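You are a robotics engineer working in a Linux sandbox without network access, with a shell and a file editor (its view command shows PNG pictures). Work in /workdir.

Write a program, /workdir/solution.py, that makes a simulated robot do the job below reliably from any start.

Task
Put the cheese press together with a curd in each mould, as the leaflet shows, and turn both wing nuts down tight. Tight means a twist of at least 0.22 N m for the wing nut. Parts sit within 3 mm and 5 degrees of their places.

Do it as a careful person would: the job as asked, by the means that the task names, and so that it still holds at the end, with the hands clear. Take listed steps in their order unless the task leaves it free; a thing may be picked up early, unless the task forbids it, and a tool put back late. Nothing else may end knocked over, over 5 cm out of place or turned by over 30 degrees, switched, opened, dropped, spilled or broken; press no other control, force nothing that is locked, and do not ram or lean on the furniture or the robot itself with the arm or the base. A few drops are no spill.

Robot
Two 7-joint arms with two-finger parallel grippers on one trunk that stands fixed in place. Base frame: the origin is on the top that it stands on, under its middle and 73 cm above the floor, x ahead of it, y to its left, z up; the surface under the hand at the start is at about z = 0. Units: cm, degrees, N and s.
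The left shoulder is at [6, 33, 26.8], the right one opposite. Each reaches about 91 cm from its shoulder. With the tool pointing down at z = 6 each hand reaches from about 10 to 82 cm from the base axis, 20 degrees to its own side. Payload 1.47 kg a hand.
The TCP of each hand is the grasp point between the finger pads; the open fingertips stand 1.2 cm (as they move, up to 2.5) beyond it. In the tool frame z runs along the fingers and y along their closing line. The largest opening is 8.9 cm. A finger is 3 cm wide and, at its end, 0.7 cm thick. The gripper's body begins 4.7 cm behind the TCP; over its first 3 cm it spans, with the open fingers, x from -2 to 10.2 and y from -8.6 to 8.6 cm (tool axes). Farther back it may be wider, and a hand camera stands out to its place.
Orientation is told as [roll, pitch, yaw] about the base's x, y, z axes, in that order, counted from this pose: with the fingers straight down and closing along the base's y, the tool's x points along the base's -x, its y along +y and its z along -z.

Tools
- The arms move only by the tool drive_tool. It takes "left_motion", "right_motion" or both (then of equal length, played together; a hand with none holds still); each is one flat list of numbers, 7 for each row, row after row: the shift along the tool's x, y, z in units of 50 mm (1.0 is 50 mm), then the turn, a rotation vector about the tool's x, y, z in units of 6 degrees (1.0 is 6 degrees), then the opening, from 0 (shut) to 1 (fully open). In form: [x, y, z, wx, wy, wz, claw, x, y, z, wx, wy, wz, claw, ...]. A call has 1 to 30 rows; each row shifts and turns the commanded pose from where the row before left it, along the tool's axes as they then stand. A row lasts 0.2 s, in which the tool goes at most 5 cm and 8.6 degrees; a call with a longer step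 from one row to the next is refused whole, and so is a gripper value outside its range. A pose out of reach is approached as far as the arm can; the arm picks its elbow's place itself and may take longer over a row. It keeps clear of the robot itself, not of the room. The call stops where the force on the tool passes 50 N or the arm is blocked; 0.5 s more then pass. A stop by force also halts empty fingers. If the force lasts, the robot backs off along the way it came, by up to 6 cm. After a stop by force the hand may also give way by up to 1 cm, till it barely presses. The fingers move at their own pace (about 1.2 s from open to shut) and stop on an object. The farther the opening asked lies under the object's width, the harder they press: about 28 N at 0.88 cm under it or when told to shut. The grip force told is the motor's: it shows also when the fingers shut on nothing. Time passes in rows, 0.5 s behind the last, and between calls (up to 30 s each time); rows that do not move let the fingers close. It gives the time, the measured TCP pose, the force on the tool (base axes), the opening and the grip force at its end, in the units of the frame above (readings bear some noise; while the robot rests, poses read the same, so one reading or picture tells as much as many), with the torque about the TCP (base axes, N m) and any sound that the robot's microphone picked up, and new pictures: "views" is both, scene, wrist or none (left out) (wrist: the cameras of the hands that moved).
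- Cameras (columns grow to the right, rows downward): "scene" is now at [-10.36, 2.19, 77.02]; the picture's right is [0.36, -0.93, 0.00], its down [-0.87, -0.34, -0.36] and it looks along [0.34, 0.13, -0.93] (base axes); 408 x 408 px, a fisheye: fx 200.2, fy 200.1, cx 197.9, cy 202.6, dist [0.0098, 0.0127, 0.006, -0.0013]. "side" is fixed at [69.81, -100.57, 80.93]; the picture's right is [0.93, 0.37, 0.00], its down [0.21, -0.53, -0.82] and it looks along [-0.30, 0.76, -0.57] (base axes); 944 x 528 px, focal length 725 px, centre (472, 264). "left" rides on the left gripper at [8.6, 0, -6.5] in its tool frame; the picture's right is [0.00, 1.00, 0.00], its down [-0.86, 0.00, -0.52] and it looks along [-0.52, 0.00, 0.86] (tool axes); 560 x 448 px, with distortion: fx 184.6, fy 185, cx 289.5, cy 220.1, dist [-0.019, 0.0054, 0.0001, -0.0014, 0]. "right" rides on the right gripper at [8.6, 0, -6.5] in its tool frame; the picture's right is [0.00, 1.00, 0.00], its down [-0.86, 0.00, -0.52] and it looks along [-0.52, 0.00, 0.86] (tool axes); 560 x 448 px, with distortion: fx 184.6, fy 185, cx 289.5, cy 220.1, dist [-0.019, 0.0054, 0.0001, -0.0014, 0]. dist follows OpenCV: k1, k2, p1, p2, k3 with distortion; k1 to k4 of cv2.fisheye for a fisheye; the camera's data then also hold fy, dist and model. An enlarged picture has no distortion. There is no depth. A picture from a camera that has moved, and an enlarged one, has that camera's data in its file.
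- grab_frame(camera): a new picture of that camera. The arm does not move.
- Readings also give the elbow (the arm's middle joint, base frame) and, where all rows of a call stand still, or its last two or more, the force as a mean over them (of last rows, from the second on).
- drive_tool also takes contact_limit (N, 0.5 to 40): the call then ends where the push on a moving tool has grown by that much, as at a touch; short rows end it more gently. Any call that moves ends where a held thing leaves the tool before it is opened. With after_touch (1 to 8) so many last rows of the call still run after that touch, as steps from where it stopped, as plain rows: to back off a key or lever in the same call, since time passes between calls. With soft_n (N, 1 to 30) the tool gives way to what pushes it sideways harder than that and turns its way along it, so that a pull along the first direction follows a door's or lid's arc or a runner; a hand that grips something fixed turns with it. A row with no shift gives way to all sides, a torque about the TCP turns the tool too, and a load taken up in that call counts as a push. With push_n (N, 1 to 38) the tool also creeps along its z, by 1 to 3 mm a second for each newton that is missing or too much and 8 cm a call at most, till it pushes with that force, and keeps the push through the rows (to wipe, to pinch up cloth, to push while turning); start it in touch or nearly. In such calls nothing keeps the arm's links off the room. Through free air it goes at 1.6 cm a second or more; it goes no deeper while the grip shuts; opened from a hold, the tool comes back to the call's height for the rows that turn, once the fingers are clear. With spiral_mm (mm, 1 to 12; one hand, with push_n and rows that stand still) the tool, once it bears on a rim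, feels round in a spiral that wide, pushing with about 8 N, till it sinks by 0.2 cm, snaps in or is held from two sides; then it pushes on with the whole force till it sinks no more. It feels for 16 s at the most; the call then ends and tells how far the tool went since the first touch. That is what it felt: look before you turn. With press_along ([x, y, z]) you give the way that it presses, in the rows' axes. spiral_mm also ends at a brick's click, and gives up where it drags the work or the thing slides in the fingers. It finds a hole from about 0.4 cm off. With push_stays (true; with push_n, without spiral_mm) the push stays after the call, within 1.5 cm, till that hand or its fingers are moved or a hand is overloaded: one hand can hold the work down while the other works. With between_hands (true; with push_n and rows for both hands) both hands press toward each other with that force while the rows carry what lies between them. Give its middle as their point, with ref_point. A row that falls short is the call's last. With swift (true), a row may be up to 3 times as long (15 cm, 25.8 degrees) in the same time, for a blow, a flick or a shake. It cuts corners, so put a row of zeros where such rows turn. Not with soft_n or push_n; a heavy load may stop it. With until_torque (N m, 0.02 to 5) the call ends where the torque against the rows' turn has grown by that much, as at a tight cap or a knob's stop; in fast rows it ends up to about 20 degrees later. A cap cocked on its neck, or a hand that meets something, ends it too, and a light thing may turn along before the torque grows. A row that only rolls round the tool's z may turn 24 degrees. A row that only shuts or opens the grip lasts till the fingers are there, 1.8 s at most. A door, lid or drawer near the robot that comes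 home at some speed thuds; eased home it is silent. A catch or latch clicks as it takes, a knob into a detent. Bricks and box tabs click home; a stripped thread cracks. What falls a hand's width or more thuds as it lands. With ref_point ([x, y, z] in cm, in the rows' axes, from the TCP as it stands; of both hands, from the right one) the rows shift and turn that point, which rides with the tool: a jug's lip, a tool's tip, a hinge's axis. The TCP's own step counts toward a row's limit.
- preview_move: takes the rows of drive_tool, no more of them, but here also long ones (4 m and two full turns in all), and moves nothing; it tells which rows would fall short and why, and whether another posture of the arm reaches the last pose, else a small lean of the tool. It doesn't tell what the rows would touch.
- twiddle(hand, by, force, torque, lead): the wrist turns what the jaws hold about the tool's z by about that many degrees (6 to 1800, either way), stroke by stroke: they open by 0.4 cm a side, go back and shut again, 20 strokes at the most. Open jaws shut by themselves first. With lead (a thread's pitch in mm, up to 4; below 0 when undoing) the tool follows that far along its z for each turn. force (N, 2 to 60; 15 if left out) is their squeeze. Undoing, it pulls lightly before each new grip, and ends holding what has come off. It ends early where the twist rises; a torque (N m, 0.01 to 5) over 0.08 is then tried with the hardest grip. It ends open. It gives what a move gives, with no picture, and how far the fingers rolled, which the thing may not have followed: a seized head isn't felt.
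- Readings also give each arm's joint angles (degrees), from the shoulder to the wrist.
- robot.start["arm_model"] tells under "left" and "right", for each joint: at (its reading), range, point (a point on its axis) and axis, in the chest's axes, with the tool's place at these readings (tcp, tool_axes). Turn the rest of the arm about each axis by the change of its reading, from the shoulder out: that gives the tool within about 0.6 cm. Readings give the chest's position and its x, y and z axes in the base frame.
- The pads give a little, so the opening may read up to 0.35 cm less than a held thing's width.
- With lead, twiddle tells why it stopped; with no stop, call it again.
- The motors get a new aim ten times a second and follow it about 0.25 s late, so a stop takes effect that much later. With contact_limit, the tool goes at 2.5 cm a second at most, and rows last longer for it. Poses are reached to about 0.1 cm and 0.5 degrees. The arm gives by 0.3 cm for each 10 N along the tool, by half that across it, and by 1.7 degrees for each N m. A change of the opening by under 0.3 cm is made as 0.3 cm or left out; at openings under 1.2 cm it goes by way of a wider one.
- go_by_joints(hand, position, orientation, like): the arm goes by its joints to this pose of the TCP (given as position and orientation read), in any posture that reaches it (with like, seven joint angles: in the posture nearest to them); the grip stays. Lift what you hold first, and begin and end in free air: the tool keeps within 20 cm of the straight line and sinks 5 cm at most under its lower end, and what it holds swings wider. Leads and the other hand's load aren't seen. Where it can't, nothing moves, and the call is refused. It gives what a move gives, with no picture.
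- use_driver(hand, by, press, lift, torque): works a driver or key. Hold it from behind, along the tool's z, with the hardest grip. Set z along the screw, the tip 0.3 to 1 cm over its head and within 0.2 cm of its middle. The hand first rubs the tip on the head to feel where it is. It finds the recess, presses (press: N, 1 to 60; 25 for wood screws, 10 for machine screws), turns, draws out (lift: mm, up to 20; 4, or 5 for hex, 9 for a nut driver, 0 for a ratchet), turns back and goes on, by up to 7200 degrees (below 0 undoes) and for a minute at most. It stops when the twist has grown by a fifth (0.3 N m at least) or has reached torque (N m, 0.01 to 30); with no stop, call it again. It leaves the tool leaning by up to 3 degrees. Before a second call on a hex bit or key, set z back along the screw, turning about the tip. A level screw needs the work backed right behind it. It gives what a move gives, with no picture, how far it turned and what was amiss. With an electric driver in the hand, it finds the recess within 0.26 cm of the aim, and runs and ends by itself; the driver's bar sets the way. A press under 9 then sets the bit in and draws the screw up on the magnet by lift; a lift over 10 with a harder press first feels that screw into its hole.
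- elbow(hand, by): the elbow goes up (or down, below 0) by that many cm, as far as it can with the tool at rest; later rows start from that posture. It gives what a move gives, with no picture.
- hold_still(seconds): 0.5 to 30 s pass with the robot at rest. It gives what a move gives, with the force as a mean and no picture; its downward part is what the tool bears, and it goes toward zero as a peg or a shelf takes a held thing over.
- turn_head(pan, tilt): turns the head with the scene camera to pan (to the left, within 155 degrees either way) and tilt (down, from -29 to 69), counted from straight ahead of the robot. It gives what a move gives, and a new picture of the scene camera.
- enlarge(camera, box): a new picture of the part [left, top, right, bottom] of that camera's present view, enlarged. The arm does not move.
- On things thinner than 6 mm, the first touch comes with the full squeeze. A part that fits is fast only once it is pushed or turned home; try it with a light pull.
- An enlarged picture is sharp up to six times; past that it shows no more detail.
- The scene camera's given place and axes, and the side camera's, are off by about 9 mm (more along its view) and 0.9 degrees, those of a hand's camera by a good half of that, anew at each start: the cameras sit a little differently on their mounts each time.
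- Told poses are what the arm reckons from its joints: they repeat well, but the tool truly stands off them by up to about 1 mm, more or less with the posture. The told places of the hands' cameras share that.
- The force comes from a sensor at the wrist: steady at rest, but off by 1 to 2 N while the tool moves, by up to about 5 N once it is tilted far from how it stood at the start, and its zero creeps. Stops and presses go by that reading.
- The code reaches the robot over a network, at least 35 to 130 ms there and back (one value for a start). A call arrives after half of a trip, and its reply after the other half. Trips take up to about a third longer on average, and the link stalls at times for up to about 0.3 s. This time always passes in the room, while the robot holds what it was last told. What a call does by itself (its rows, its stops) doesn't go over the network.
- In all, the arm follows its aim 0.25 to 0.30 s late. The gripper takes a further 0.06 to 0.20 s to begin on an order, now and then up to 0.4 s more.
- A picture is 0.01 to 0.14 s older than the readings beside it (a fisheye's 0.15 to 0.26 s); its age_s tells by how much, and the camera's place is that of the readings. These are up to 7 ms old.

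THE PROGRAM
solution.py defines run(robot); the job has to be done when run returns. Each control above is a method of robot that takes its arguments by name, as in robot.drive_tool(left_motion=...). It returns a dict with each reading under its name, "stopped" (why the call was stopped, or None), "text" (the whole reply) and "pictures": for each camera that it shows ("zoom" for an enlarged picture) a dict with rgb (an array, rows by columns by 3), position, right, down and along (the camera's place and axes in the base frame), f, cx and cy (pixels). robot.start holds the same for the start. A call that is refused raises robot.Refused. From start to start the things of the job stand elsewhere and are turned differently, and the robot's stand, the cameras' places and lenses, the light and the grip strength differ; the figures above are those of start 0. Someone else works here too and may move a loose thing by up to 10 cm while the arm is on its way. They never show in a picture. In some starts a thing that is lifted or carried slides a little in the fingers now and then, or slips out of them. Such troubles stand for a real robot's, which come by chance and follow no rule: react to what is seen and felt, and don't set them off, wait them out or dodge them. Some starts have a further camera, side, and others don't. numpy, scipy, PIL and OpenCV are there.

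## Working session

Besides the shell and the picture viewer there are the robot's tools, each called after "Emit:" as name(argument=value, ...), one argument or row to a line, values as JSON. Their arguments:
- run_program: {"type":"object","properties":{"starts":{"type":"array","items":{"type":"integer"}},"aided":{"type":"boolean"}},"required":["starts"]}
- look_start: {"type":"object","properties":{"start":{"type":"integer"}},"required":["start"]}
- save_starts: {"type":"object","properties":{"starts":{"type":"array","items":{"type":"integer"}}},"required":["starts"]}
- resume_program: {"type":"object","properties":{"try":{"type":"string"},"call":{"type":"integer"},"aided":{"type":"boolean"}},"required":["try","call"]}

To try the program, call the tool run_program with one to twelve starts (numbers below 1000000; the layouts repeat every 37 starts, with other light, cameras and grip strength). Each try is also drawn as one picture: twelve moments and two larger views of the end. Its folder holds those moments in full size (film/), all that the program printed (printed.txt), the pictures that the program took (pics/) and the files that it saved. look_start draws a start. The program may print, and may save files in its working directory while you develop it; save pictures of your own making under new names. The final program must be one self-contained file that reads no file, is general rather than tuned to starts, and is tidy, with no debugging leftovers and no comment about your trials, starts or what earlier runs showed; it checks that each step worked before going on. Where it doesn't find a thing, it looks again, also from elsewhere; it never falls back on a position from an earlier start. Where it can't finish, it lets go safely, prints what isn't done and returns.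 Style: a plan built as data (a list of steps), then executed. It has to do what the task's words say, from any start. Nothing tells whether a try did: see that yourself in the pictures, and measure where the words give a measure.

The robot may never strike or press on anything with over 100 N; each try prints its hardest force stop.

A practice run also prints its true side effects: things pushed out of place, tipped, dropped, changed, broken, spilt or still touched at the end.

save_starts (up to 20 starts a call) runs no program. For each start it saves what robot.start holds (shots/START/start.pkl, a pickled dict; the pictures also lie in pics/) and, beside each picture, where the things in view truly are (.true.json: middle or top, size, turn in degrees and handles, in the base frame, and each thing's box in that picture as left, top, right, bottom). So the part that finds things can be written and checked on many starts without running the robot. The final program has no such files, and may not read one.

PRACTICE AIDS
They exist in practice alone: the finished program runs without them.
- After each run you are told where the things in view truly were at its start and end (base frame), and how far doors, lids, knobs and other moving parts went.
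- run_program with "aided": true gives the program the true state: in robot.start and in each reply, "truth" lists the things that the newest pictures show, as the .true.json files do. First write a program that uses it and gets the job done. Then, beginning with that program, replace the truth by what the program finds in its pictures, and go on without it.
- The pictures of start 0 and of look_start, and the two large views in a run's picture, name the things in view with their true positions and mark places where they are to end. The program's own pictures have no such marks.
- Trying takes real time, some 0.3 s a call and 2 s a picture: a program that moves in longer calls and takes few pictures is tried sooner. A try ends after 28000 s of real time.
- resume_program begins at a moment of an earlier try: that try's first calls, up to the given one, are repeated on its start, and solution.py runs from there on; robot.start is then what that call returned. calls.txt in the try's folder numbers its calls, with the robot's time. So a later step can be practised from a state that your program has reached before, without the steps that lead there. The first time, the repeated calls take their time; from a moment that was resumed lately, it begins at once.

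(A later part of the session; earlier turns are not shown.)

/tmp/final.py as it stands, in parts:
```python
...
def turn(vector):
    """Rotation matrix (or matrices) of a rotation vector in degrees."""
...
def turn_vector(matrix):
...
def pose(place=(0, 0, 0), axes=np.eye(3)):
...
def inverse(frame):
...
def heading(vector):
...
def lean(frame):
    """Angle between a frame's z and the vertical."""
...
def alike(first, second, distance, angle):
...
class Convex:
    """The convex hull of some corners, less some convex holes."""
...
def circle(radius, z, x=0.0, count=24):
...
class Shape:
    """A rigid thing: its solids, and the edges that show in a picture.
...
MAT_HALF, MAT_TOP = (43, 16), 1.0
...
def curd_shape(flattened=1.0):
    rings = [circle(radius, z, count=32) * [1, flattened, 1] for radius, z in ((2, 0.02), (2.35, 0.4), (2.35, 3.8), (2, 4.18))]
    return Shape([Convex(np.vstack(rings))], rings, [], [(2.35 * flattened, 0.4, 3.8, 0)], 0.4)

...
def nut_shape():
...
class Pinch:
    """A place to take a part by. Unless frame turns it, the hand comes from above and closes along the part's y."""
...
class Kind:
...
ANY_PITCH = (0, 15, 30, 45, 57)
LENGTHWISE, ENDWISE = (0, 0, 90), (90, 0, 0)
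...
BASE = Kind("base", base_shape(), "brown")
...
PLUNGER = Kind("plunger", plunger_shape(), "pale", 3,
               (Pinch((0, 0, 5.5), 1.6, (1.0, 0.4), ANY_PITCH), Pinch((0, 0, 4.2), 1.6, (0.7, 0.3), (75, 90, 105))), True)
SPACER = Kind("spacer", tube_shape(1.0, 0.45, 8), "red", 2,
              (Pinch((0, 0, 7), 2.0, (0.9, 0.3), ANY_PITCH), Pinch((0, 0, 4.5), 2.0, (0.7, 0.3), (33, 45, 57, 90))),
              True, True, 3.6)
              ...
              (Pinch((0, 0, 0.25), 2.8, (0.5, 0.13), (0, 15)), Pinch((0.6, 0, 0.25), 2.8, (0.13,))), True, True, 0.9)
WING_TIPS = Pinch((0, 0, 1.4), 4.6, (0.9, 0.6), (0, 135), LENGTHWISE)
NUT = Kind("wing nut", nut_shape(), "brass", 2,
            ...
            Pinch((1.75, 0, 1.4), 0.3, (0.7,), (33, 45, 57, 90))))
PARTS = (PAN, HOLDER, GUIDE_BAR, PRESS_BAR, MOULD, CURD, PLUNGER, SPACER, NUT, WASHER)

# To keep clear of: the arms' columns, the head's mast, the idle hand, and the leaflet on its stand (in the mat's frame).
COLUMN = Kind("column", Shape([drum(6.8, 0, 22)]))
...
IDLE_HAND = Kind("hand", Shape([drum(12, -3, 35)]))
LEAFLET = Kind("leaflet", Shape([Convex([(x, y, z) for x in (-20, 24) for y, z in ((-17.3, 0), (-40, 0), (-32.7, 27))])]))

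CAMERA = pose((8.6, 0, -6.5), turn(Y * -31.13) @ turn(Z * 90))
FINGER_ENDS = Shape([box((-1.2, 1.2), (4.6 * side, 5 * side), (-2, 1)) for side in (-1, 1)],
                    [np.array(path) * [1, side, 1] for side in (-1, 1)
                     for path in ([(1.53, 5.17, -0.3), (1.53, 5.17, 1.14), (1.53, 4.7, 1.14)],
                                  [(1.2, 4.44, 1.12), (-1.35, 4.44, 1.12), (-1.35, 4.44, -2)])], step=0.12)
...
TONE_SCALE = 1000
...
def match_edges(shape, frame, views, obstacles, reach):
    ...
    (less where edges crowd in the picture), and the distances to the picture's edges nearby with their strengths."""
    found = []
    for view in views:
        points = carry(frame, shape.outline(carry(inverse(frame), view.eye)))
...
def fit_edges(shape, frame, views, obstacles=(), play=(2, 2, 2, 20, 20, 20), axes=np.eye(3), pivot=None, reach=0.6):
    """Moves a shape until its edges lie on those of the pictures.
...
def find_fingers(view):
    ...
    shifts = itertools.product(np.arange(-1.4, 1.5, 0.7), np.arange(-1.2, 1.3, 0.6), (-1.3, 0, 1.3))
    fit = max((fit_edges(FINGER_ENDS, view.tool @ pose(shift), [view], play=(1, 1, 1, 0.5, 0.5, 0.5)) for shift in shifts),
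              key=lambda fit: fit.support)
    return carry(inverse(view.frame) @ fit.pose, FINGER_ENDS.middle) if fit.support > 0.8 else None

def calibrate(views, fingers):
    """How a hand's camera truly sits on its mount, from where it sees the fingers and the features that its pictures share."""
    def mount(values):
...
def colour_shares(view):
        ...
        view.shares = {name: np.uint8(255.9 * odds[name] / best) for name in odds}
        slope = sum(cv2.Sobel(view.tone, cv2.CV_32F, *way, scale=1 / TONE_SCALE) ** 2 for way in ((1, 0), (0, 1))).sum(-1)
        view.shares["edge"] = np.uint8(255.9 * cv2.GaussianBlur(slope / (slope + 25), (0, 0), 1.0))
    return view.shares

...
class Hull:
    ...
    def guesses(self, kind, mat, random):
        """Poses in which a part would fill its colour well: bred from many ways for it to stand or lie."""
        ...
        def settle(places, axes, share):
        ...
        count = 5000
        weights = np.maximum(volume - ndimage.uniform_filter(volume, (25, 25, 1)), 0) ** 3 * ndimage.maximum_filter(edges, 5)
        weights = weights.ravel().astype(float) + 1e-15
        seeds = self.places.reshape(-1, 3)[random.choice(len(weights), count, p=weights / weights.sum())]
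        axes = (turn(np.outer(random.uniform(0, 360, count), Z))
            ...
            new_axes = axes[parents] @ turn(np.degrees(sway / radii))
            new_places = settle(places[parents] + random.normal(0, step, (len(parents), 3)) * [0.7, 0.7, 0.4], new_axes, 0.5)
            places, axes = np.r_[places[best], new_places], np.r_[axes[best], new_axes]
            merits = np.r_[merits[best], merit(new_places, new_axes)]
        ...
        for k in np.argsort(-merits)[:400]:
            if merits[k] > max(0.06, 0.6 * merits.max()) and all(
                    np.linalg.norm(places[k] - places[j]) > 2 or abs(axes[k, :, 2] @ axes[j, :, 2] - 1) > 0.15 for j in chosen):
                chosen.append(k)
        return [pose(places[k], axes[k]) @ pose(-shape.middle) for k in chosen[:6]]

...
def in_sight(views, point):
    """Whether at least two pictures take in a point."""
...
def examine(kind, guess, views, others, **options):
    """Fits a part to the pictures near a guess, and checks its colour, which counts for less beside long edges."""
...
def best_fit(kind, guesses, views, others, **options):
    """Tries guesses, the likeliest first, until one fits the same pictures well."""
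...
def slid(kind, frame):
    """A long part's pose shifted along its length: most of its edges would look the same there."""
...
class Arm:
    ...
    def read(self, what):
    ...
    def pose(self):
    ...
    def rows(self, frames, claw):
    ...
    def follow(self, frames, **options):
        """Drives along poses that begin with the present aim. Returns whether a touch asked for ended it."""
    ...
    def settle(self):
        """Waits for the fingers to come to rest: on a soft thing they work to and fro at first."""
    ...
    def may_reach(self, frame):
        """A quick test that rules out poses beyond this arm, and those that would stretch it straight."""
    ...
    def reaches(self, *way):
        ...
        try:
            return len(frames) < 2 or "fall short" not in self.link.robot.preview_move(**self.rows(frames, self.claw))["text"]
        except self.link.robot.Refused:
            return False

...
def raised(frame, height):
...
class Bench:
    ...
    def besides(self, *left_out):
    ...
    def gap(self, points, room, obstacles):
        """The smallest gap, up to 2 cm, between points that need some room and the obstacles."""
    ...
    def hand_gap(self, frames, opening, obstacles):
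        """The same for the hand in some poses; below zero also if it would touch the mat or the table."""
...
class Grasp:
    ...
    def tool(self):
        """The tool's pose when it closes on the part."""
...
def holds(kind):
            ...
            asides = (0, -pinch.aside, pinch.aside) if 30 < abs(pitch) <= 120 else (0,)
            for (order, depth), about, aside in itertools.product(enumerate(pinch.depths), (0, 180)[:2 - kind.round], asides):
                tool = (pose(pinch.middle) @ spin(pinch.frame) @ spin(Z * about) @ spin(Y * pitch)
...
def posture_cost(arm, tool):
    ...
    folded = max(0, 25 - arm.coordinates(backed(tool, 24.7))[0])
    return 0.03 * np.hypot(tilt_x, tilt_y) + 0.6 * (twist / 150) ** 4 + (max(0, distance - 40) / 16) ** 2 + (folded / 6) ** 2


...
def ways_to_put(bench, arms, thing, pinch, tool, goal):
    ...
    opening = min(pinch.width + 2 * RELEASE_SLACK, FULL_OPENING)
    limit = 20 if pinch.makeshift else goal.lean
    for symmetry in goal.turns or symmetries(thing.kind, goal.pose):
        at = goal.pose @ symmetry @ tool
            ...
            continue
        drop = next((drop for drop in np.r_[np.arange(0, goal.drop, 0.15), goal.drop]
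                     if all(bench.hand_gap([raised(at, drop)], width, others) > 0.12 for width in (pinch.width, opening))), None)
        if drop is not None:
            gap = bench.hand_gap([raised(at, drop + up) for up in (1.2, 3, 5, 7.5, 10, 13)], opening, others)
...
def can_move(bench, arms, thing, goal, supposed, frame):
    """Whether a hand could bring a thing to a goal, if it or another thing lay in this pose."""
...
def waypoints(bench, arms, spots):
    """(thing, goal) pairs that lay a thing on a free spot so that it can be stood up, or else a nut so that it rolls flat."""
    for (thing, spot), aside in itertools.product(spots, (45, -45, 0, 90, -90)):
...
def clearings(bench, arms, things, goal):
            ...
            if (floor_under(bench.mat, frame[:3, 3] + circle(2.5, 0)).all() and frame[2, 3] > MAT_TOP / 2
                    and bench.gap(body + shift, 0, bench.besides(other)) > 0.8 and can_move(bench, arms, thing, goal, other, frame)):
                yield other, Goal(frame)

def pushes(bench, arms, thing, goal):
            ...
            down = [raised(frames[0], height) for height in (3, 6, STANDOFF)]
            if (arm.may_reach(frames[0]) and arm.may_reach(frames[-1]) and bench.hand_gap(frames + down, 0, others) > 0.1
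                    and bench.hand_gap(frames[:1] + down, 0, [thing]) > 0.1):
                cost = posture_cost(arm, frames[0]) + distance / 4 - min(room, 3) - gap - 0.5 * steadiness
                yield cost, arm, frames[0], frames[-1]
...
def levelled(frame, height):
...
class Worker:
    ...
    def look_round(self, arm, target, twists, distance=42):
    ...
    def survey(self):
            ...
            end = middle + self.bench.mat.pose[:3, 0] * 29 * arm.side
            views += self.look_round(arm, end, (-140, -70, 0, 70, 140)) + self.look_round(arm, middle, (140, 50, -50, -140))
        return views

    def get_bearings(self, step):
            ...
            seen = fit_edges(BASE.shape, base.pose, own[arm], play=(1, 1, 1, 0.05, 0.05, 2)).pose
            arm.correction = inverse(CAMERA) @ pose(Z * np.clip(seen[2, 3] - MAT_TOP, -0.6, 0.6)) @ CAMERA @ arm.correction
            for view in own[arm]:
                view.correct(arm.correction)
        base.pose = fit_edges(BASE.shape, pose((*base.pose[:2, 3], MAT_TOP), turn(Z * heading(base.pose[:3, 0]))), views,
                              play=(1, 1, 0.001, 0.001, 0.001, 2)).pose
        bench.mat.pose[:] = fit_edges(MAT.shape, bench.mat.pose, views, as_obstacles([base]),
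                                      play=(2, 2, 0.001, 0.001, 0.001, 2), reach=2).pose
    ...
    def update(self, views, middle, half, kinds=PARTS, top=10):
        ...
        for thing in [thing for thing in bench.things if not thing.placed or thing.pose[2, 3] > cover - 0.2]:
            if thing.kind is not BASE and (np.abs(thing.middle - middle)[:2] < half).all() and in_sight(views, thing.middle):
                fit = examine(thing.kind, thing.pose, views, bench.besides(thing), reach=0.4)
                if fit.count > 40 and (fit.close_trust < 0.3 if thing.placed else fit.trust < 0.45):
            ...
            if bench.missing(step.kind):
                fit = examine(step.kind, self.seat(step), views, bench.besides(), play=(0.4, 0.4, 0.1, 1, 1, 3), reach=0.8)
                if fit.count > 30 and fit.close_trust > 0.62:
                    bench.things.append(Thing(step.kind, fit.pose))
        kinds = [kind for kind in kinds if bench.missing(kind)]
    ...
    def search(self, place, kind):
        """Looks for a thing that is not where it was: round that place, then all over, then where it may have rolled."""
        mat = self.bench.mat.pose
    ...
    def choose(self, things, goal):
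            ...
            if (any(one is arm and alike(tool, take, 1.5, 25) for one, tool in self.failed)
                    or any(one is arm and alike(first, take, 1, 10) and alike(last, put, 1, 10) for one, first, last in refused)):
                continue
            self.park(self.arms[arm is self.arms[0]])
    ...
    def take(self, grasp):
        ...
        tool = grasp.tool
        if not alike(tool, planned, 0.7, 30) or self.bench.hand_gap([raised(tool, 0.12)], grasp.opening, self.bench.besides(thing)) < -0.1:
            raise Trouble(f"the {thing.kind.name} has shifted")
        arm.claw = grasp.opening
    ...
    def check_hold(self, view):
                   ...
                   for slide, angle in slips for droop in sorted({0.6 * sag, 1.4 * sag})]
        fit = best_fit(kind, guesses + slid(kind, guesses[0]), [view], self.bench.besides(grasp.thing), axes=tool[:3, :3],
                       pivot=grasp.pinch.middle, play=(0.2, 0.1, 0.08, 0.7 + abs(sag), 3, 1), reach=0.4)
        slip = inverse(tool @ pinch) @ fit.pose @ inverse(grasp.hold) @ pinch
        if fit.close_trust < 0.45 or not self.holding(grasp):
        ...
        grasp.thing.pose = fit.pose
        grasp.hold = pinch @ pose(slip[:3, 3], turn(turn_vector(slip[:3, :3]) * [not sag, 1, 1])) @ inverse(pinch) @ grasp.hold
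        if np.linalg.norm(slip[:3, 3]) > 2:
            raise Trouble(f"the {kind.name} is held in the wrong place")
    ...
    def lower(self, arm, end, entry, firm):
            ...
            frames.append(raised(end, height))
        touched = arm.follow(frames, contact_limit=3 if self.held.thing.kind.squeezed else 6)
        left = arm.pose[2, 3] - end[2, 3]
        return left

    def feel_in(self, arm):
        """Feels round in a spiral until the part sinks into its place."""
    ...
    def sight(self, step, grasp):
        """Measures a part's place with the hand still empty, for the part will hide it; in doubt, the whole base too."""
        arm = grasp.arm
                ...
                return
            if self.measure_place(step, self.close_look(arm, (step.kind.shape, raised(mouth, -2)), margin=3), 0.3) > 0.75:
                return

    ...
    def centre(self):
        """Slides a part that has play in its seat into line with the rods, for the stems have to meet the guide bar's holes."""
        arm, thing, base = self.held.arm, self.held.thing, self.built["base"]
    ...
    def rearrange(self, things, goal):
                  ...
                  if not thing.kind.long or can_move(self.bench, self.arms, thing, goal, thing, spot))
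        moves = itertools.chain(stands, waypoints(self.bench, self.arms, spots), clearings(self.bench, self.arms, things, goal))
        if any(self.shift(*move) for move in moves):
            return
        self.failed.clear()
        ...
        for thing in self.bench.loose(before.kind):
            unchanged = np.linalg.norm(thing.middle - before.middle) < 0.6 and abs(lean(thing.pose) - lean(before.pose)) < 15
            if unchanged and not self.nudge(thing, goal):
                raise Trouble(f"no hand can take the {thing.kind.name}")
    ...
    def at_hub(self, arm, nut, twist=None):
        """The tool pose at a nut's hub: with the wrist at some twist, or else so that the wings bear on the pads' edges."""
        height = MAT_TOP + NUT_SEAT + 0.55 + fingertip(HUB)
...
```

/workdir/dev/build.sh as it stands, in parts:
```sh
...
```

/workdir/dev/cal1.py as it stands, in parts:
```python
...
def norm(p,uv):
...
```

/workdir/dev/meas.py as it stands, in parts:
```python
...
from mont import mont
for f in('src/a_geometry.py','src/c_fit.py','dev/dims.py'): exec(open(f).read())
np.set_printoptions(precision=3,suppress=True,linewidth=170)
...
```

```bash
cd /workdir; python3 - <<'E'
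exec(open('dev/sub.py').read())
sub('b_kit.py','''    rings = [circle(radius, z, count=32) * [1, flattened, 1] for radius, z in ((2, 0.02), (2.35, 0.4), (2.35, 3.8), (2, 4.18))]
''','''    profile = (2, 0.02), (2.35, 0.4), (2.35, 3.8), (2, 4.18)
    rings = [circle(radius, z, count=32) * [1, flattened, 1] for radius, z in profile]
''')
sub('b_kit.py','''               (Pinch((0, 0, 5.5), 1.6, (1.0, 0.4), ANY_PITCH), Pinch((0, 0, 4.2), 1.6, (0.7, 0.3), (75, 90, 105))), True)
''','''               (Pinch((0, 0, 5.5), 1.6, (1.0, 0.4), ANY_PITCH), Pinch((0, 0, 4.2), 1.6, (0.7, 0.3), (75, 90, 105))),
               True)
''')
s=open('src/b_kit.py').read();a=s.index('WING_TIPS = ');b=s.index('PARTS = (')
s=s[:a]+'''BY_THE_WING_TIPS = Pinch((0, 0, 1.4), 4.6, (0.9, 0.6), (0, 135), LENGTHWISE)
OFF_THE_SURFACE = Pinch((0, 0, 1.4), 4.6, (0.72, 0.55, 0.4), (90, 120), LENGTHWISE, aside=0.6, askew=21, scoops=True)
BY_TOP_AND_FOOT = Pinch((0, 0, 1.14), 2.28, (0.72, 0.55), (0,), ENDWISE, askew=21)
BY_THE_HUB_FACES = Pinch((0, -0.55, 0.615), 1.23, (0.3,), (0,), ENDWISE, makeshift=True)
BY_ONE_WING = Pinch((1.75, 0, 1.4), 0.3, (0.7,), (33, 45, 57, 90))
NUT = Kind("wing nut", nut_shape(), "brass", 2,
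           (BY_THE_WING_TIPS, OFF_THE_SURFACE, BY_TOP_AND_FOOT, BY_THE_HUB_FACES, BY_ONE_WING))
'''+s[b:];open('src/b_kit.py','w').write(s)
sub('b_kit.py','''# To keep clear of: the arms' columns, the head's mast, the idle hand, and the leaflet on its stand (in the mat's frame).''','''# To keep clear of: the arms' columns, the head's mast, the idle hand, and the leaflet's stand (in the mat's frame).''')
sub('b_kit.py','''LEAFLET = Kind("leaflet", Shape([Convex([(x, y, z) for x in (-20, 24) for y, z in ((-17.3, 0), (-40, 0), (-32.7, 27))])]))''','''LEAFLET = Kind("leaflet", Shape([Convex([(x, y, z) for x in (-20, 24)
                                         for y, z in ((-17.3, 0), (-40, 0), (-32.7, 27))])]))''')
sub('c_fit.py','''    fit = max((fit_edges(FINGER_ENDS, view.tool @ pose(shift), [view], play=(1, 1, 1, 0.5, 0.5, 0.5)) for shift in shifts),
              key=lambda fit: fit.support)
''','''    fits = [fit_edges(FINGER_ENDS, view.tool @ pose(shift), [view], play=(1, 1, 1, 0.5, 0.5, 0.5)) for shift in shifts]
    fit = max(fits, key=lambda fit: fit.support)
''')
sub('c_fit.py','''"""How a hand's camera truly sits on its mount, from where it sees the fingers and the features that its pictures share."""''','''"""How a hand's camera truly sits, from where it sees the fingers and from the features its pictures share."""''')
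sub('d_find.py','''        slope = sum(cv2.Sobel(view.tone, cv2.CV_32F, *way, scale=1 / TONE_SCALE) ** 2 for way in ((1, 0), (0, 1))).sum(-1)
''','''        slope = sum(cv2.Sobel(view.tone, cv2.CV_32F, *way, scale=1 / TONE_SCALE) ** 2
                    for way in ((1, 0), (0, 1))).sum(-1)
''')
sub('d_find.py','''        weights = np.maximum(volume - ndimage.uniform_filter(volume, (25, 25, 1)), 0) ** 3 * ndimage.maximum_filter(edges, 5)
        weights = weights.ravel().astype(float) + 1e-15
''','''        contrast = np.maximum(volume - ndimage.uniform_filter(volume, (25, 25, 1)), 0)
        weights = (contrast ** 3 * ndimage.maximum_filter(edges, 5)).ravel().astype(float) + 1e-15
''')
sub('d_find.py','''            new_places = settle(places[parents] + random.normal(0, step, (len(parents), 3)) * [0.7, 0.7, 0.4], new_axes, 0.5)
''','''            shifts = random.normal(0, step, (len(parents), 3)) * [0.7, 0.7, 0.4]
            new_places = settle(places[parents] + shifts, new_axes, 0.5)
''')
sub('d_find.py','''            if merits[k] > max(0.06, 0.6 * merits.max()) and all(
                    np.linalg.norm(places[k] - places[j]) > 2 or abs(axes[k, :, 2] @ axes[j, :, 2] - 1) > 0.15 for j in chosen):
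                chosen.append(k)
''','''            new = all(np.linalg.norm(places[k] - places[j]) > 2 or axes[k, :, 2] @ axes[j, :, 2] < 0.85 for j in chosen)
            if new and merits[k] > max(0.06, 0.6 * merits.max()):
                chosen.append(k)
''')
sub('e_arm.py','''        try:
            return len(frames) < 2 or "fall short" not in self.link.robot.preview_move(**self.rows(frames, self.claw))["text"]
''','''        if len(frames) < 2:
            return True
        try:
            return "fall short" not in self.link.robot.preview_move(**self.rows(frames, self.claw))["text"]
''')
sub('f_grasp.py','''    found = []
    for rank, pinch in enumerate(kind.pinches):''','''    found, abouts = [], (0,) if kind.round else (0, 180)
    for rank, pinch in enumerate(kind.pinches):''')
sub('f_grasp.py','''itertools.product(enumerate(pinch.depths), (0, 180)[:2 - kind.round], asides)''','''itertools.product(enumerate(pinch.depths), abouts, asides)''')
sub('f_grasp.py','''    return 0.03 * np.hypot(tilt_x, tilt_y) + 0.6 * (twist / 150) ** 4 + (max(0, distance - 40) / 16) ** 2 + (folded / 6) ** 2
''','''    stretched = max(0, distance - 40)
    return 0.03 * np.hypot(tilt_x, tilt_y) + 0.6 * (twist / 150) ** 4 + (stretched / 16) ** 2 + (folded / 6) ** 2
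''')
sub('f_grasp.py','''        drop = next((drop for drop in np.r_[np.arange(0, goal.drop, 0.15), goal.drop]
                     if all(bench.hand_gap([raised(at, drop)], width, others) > 0.12 for width in (pinch.width, opening))), None)
''','''        drop = next((drop for drop in drops
                     if all(bench.hand_gap([raised(at, drop)], width, others) > 0.12 for width in widths)), None)
''')
sub('f_grasp.py','''    limit = 20 if pinch.makeshift else goal.lean
''','''    widths, drops = (pinch.width, opening), np.r_[np.arange(0, goal.drop, 0.15), goal.drop]
    limit = 20 if pinch.makeshift else goal.lean
''')
sub('f_grasp.py','''"""(thing, goal) pairs that lay a thing on a free spot so that it can be stood up, or else a nut so that it rolls flat."""''','''"""(thing, goal) pairs that lay a thing on a free spot so that it can be stood up, or a nut so that it rolls flat."""''')
sub('f_grasp.py','''"""(thing, goal) pairs that lay a thing on a free spot so that it can be stood up, or a nut so that it rolls flat."""''','''"""(thing, goal) pairs that lay a thing where it can be stood up, or else a nut so that it rolls flat."""''')
sub('f_grasp.py','''                    and bench.gap(body + shift, 0, bench.besides(other)) > 0.8 and can_move(bench, arms, thing, goal, other, frame)):''','''                    and bench.gap(body + shift, 0, bench.besides(other)) > 0.8
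                    and can_move(bench, arms, thing, goal, other, frame)):''')
sub('f_grasp.py','''            if (arm.may_reach(frames[0]) and arm.may_reach(frames[-1]) and bench.hand_gap(frames + down, 0, others) > 0.1
''','''            if (arm.may_reach(frames[0]) and arm.may_reach(frames[-1])
                    and bench.hand_gap(frames + down, 0, others) > 0.1
''')
sub('g_work.py','''            views += self.look_round(arm, end, (-140, -70, 0, 70, 140)) + self.look_round(arm, middle, (140, 50, -50, -140))
''','''            views += self.look_round(arm, end, (-140, -70, 0, 70, 140))
            views += self.look_round(arm, middle, (140, 50, -50, -140))
''')
sub('g_work.py','''            arm.correction = inverse(CAMERA) @ pose(Z * np.clip(seen[2, 3] - MAT_TOP, -0.6, 0.6)) @ CAMERA @ arm.correction
''','''            error = np.clip(seen[2, 3] - MAT_TOP, -0.6, 0.6)
            arm.correction = inverse(CAMERA) @ pose(Z * error) @ CAMERA @ arm.correction
''')
sub('g_work.py','''        base.pose = fit_edges(BASE.shape, pose((*base.pose[:2, 3], MAT_TOP), turn(Z * heading(base.pose[:3, 0]))), views,
                              play=(1, 1, 0.001, 0.001, 0.001, 2)).pose
''','''        base.pose = fit_edges(BASE.shape, levelled(base.pose, MAT_TOP), views, play=(1, 1, 0.001, 0.001, 0.001, 2)).pose
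''')
sub('g_work.py','''            if thing.kind is not BASE and (np.abs(thing.middle - middle)[:2] < half).all() and in_sight(views, thing.middle):
''','''            in_region = (np.abs(thing.middle - middle)[:2] < half).all()
            if thing.kind is not BASE and in_region and in_sight(views, thing.middle):
''')
sub('g_work.py','''                fit = examine(step.kind, self.seat(step), views, bench.besides(), play=(0.4, 0.4, 0.1, 1, 1, 3), reach=0.8)
''','''                fit = examine(step.kind, self.seat(step), views, bench.besides(),
                              play=(0.4, 0.4, 0.1, 1, 1, 3), reach=0.8)
''')
sub('g_work.py','''"""Looks for a thing that is not where it was: round that place, then all over, then where it may have rolled."""''','''"""Looks for a missing thing: round a place, then all over, then where it may have rolled."""''')
sub('g_work.py','''                    or any(one is arm and alike(first, take, 1, 10) and alike(last, put, 1, 10) for one, first, last in refused)):''','''                    or any(one is arm and alike(first, take, 1, 10) and alike(last, put, 1, 10)
                           for one, first, last in refused)):''')
sub('g_work.py','''        if not alike(tool, planned, 0.7, 30) or self.bench.hand_gap([raised(tool, 0.12)], grasp.opening, self.bench.besides(thing)) < -0.1:
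''','''        gap = self.bench.hand_gap([raised(tool, 0.12)], grasp.opening, self.bench.besides(thing))
        if not alike(tool, planned, 0.7, 30) or gap < -0.1:
''')
sub('g_work.py','''        fit = best_fit(kind, guesses + slid(kind, guesses[0]), [view], self.bench.besides(grasp.thing), axes=tool[:3, :3],
                       pivot=grasp.pinch.middle, play=(0.2, 0.1, 0.08, 0.7 + abs(sag), 3, 1), reach=0.4)
''','''        fit = best_fit(kind, guesses + slid(kind, guesses[0]), [view], self.bench.besides(grasp.thing), reach=0.4,
                       axes=tool[:3, :3], pivot=grasp.pinch.middle, play=(0.2, 0.1, 0.08, 0.7 + abs(sag), 3, 1))
''')
sub('g_work.py','''        grasp.hold = pinch @ pose(slip[:3, 3], turn(turn_vector(slip[:3, :3]) * [not sag, 1, 1])) @ inverse(pinch) @ grasp.hold
''','''        slip[:3, :3] = turn(turn_vector(slip[:3, :3]) * [not sag, 1, 1])
        grasp.hold = pinch @ slip @ inverse(pinch) @ grasp.hold
''')
sub('g_work.py','''"""Measures a part's place with the hand still empty, for the part will hide it; in doubt, the whole base too."""''','''"""Measures a part's place while the hand is empty, for the part will hide it; in doubt, the whole base."""''')
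sub('g_work.py','''            if self.measure_place(step, self.close_look(arm, (step.kind.shape, raised(mouth, -2)), margin=3), 0.3) > 0.75:
''','''            view = self.close_look(arm, (step.kind.shape, raised(mouth, -2)), margin=3)
            if self.measure_place(step, view, 0.3) > 0.75:
''')
sub('g_work.py','''"""Slides a part that has play in its seat into line with the rods, for the stems have to meet the guide bar's holes."""''','''"""Slides a part that has play into line with the rods, for the stems have to meet the guide bar's holes."""''')
sub('g_work.py','''        moves = itertools.chain(stands, waypoints(self.bench, self.arms, spots), clearings(self.bench, self.arms, things, goal))
''','''        moves = itertools.chain(stands, waypoints(self.bench, self.arms, spots),
                                clearings(self.bench, self.arms, things, goal))
''')
sub('g_work.py','''            unchanged = np.linalg.norm(thing.middle - before.middle) < 0.6 and abs(lean(thing.pose) - lean(before.pose)) < 15
''','''            unchanged = (np.linalg.norm(thing.middle - before.middle) < 0.6
                         and abs(lean(thing.pose) - lean(before.pose)) < 15)
''')
sub('g_work.py','''"""The tool pose at a nut's hub: with the wrist at some twist, or else so that the wings bear on the pads' edges."""''','''"""The tool pose at a nut's hub: at some twist of the wrist, or so that the wings bear on the pads' edges."""''')
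sub('g_work.py','''        touched = arm.follow(frames, contact_limit=3 if self.held.thing.kind.squeezed else 6)
        left = arm.pose[2, 3] - end[2, 3]
        note("lower", touched, left, arm.read("force"), arm.read("moment"))  # dev
        return left
''','''        arm.follow(frames, contact_limit=3 if self.held.thing.kind.squeezed else 6)
        note("lower", bool(self.link.reply["stopped"]), arm.pose[2, 3] - end[2, 3], arm.read("force"), arm.read("moment"))  # dev
        return arm.pose[2, 3] - end[2, 3]
''')
E
bash dev/final.sh /tmp/final.py; awk 'length>120{print FNR": "length": "$0}' /tmp/final.py
cat > dev/lint.py <<'E'
import ast,sys,builtins,symtable,re
src=open(sys.argv[1]).read();T=ast.parse(src)
for f in ast.walk(T):
    if isinstance(f,ast.FunctionDef):
        st={n.id for n in ast.walk(f) if isinstance(n,ast.Name) and isinstance(n.ctx,ast.Store)}|{a.arg for a in f.args.args}
        ld={n.id for n in ast.walk(f) if isinstance(n,ast.Name) and isinstance(n.ctx,ast.Load)}
        if st-ld-{'_','self'}: print('unused in',f.name,st-ld-{'_','self'})
loads={n.id for n in ast.walk(T) if isinstance(n,ast.Name) and isinstance(n.ctx,ast.Load)};attrs={n.attr for n in ast.walk(T) if isinstance(n,ast.Attribute) and isinstance(n.ctx,ast.Load)}
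S=symtable.symtable(src,'x','exec');G={s.get_name() for s in S.get_symbols() if s.is_assigned() or s.is_imported()}
print('unused globals',G-loads)
def walk(t):
    for s in t.get_symbols():
        if s.is_global() and s.is_referenced() and s.get_name() not in G and not hasattr(builtins,s.get_name()): print('undefined',t.get_name(),s.get_name())
    for c in t.get_children(): walk(c)
walk(S)
for c in ast.walk(T):
    if isinstance(c,ast.ClassDef):
        for f in c.body:
            if isinstance(f,ast.FunctionDef) and f.name not in attrs and not f.name.startswith('__'): print('unused method',c.name,f.name)
            if isinstance(f,ast.AnnAssign) and f.target.id not in attrs: print('unused field',c.name,f.target.id)
print('stored-only attrs',{n.attr for n in ast.walk(T) if isinstance(n,ast.Attribute) and isinstance(n.ctx,ast.Store)}-attrs)
E
python3 dev/lint.py /tmp/final.py; grep -n "#" /tmp/final.py | cut -c1-170 | grep -v "^[0-9]*:# ---" | head -80
```

```text
unused globals {'run'}
stored-only attrs set()
196:# A part's origin is the middle of its underside; its x runs along its length.
200:PLAIN_TIP = 1.1         # how far a nut slides onto a rod before the thread takes it
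201:LEAD = 0.125            # how far it goes down in one turn
202:HUB = 1.72              # the diameter of a nut's hub
203:WING_LAG = 21           # by how much the wings trail the pads that hold the hub
204:ROUND_THE_WINGS = 5.8   # the opening at which the fingers pass round a nut
205:FLOOR = 0.4             # thickness of the pan's and the moulds' floors
275:    depths: tuple                       # how far past the middle the fingertips may go, best first
276:    pitches: tuple = (0,)               # how far the hand may lean about the closing line
278:    squeeze: float = 1.0                # how far under the width the fingers are told to close
279:    aside: float = 0.95                 # how far off the pads' middle a leaning hand may take it
280:    askew: float = 0.0                  # how far a lying part may be rolled out of line with the fingers
281:    scoops: bool = False                # the fingertips have to close right on the surface
282:    makeshift: bool = False             # only good for shifting the part to where it can be taken better
292:    round: bool = False                 # the same however it is turned about its z
293:    flips: bool = False                 # the same upside down
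294:    drop: float = 0.0                   # how far above its seat it may be let go
295:    squeezed: Shape = None              # its shape between the fingers, if it is soft
342:# To keep clear of: the arms' columns, the head's mast, the idle hand, and the leaflet's stand (in the mat's frame).
472:    support: float          # the share of the visible edges that were found
473:    count: int              # the number of visible edge points
474:    colour: float = 1.0     # the share of the visible surface that has the right colour
566:# Colours as seen beside the mat's green: log red/green, log blue/green and log brightness, with their spreads.
1030:STANDOFF = 9.0          # how far behind a grasp the hand stops to look
1031:HOVER = 3.2             # how far above its place a held part is lined up
1032:RELEASE_SLACK = 0.45    # how far each finger opens to let go
1121:    rise: float = 6.0       # it comes down from this far above
1122:    drop: float = 0.6       # it may be let go this far above
1123:    lean: float = 62.0      # the hand may lean this far
1124:    turns: tuple = ()       # the ways in which it may be turned there, if not just those onto itself
1125:    final: bool = False     # it is the part's place in the press
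1146:    hold: np.ndarray        # the part's pose in the tool frame
1148:    taken: np.ndarray       # the turn onto itself by which the part's pose is counted when it is taken...
1149:    put: np.ndarray         # ... and the turn of the goal by which it is put down
1151:    origin: np.ndarray = None   # where the tool took it
1201:        return ways     # over the mat's edge it would roll away from the fingers
1212:                # Cloths and other clutter lie beside the mat, so the hand keeps to it where it can.
1389:        self.built = {}         # the name of each step that is done, and its part
1391:        self.failed = []        # (arm, tool pose) of the grasps that the hand did not get to
1399:    # ------------------------------------------------------------ getting about
1438:    # ------------------------------------------------------------ looking
1505:        # Each arm reckons its height a little wrongly. The base, flat on the mat, shows by how much.
1515:        for _ in range(2):      # the parts that are found first no longer confuse the search for the rest
1611:    # ------------------------------------------------------------ taking and putting
1664:            arm.move(pose(3 * X) @ arm.aim, step=1)     # out from under the mast's head
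1880:        with contextlib.suppress(Trouble):      # a small part may slide out of the fingers as it lands
1934:    # ------------------------------------------------------------ turning the nuts
2013:    # ------------------------------------------------------------ recovering
2065:TIGHT = 0.75    # N m: well over the 0.22 asked for, as a nut loses some twist while the other is turned
2066:ATTEMPTS = 15   # at each step
2067:SETBACKS = 20   # in all
```

```bash
cd /workdir && ls && bash dev/build.sh dev/r11.py && python3 dev/lint.py solution.py; wc -l solution.py src/*; cat dev/r11.py; cat dev/sm.sh; cat dev/final.sh
```

```text
dev
pics
runs
shots
solution.py
src
src_bak10
src_bak11
src_bak5
src_bak6
src_bak7
src_bak8
src_bak9
start0
tmp
unused in DEBUG {'g'}
unused in SHOW {'ax'}
unused in truth_of {'w'}
unused in run {'Worker'}
unused globals {'truth_of', 'os'}
stored-only attrs set()
  2203 solution.py
   192 src/a_geometry.py
   196 src/b_kit.py
   174 src/c_fit.py
   265 src/d_find.py
   200 src/e_arm.py
   309 src/f_grasp.py
   749 src/g_work.py
    26 src/h_plan.py
    21 src/i_run.py
  4335 total
def run(robot):
    global Worker
    w=begin(robot);Worker=lambda *a:w
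    _run(robot);note('RESULT',[s.name for s in w.undone()][:1],'real',time.time()-_T0)
# sm.sh RUNPREFIX : troubles, spirals and the end of each start
for d in /workdir/runs/$1_start*; do echo "--- $(basename $d) last: $(grep -a '===== [0-9s]' $d/out.txt | tail -n 1 | sed 's/  */ /g')"; grep -a "TROUBLE\|spiral \|Error\|real \|RESULT" $d/out.txt | sed 's/  */ /g; s/; the commanded.*//; s/stopped in row .* (.* hand): //; s/it sank and.*/sank/; s/TROUBLE/T/' | cut -c1-${2:-130} | uniq -f2; done
cd /workdir; cat src/[a-i]_*.py | grep -v '# dev$' > ${1:-solution.py}
```

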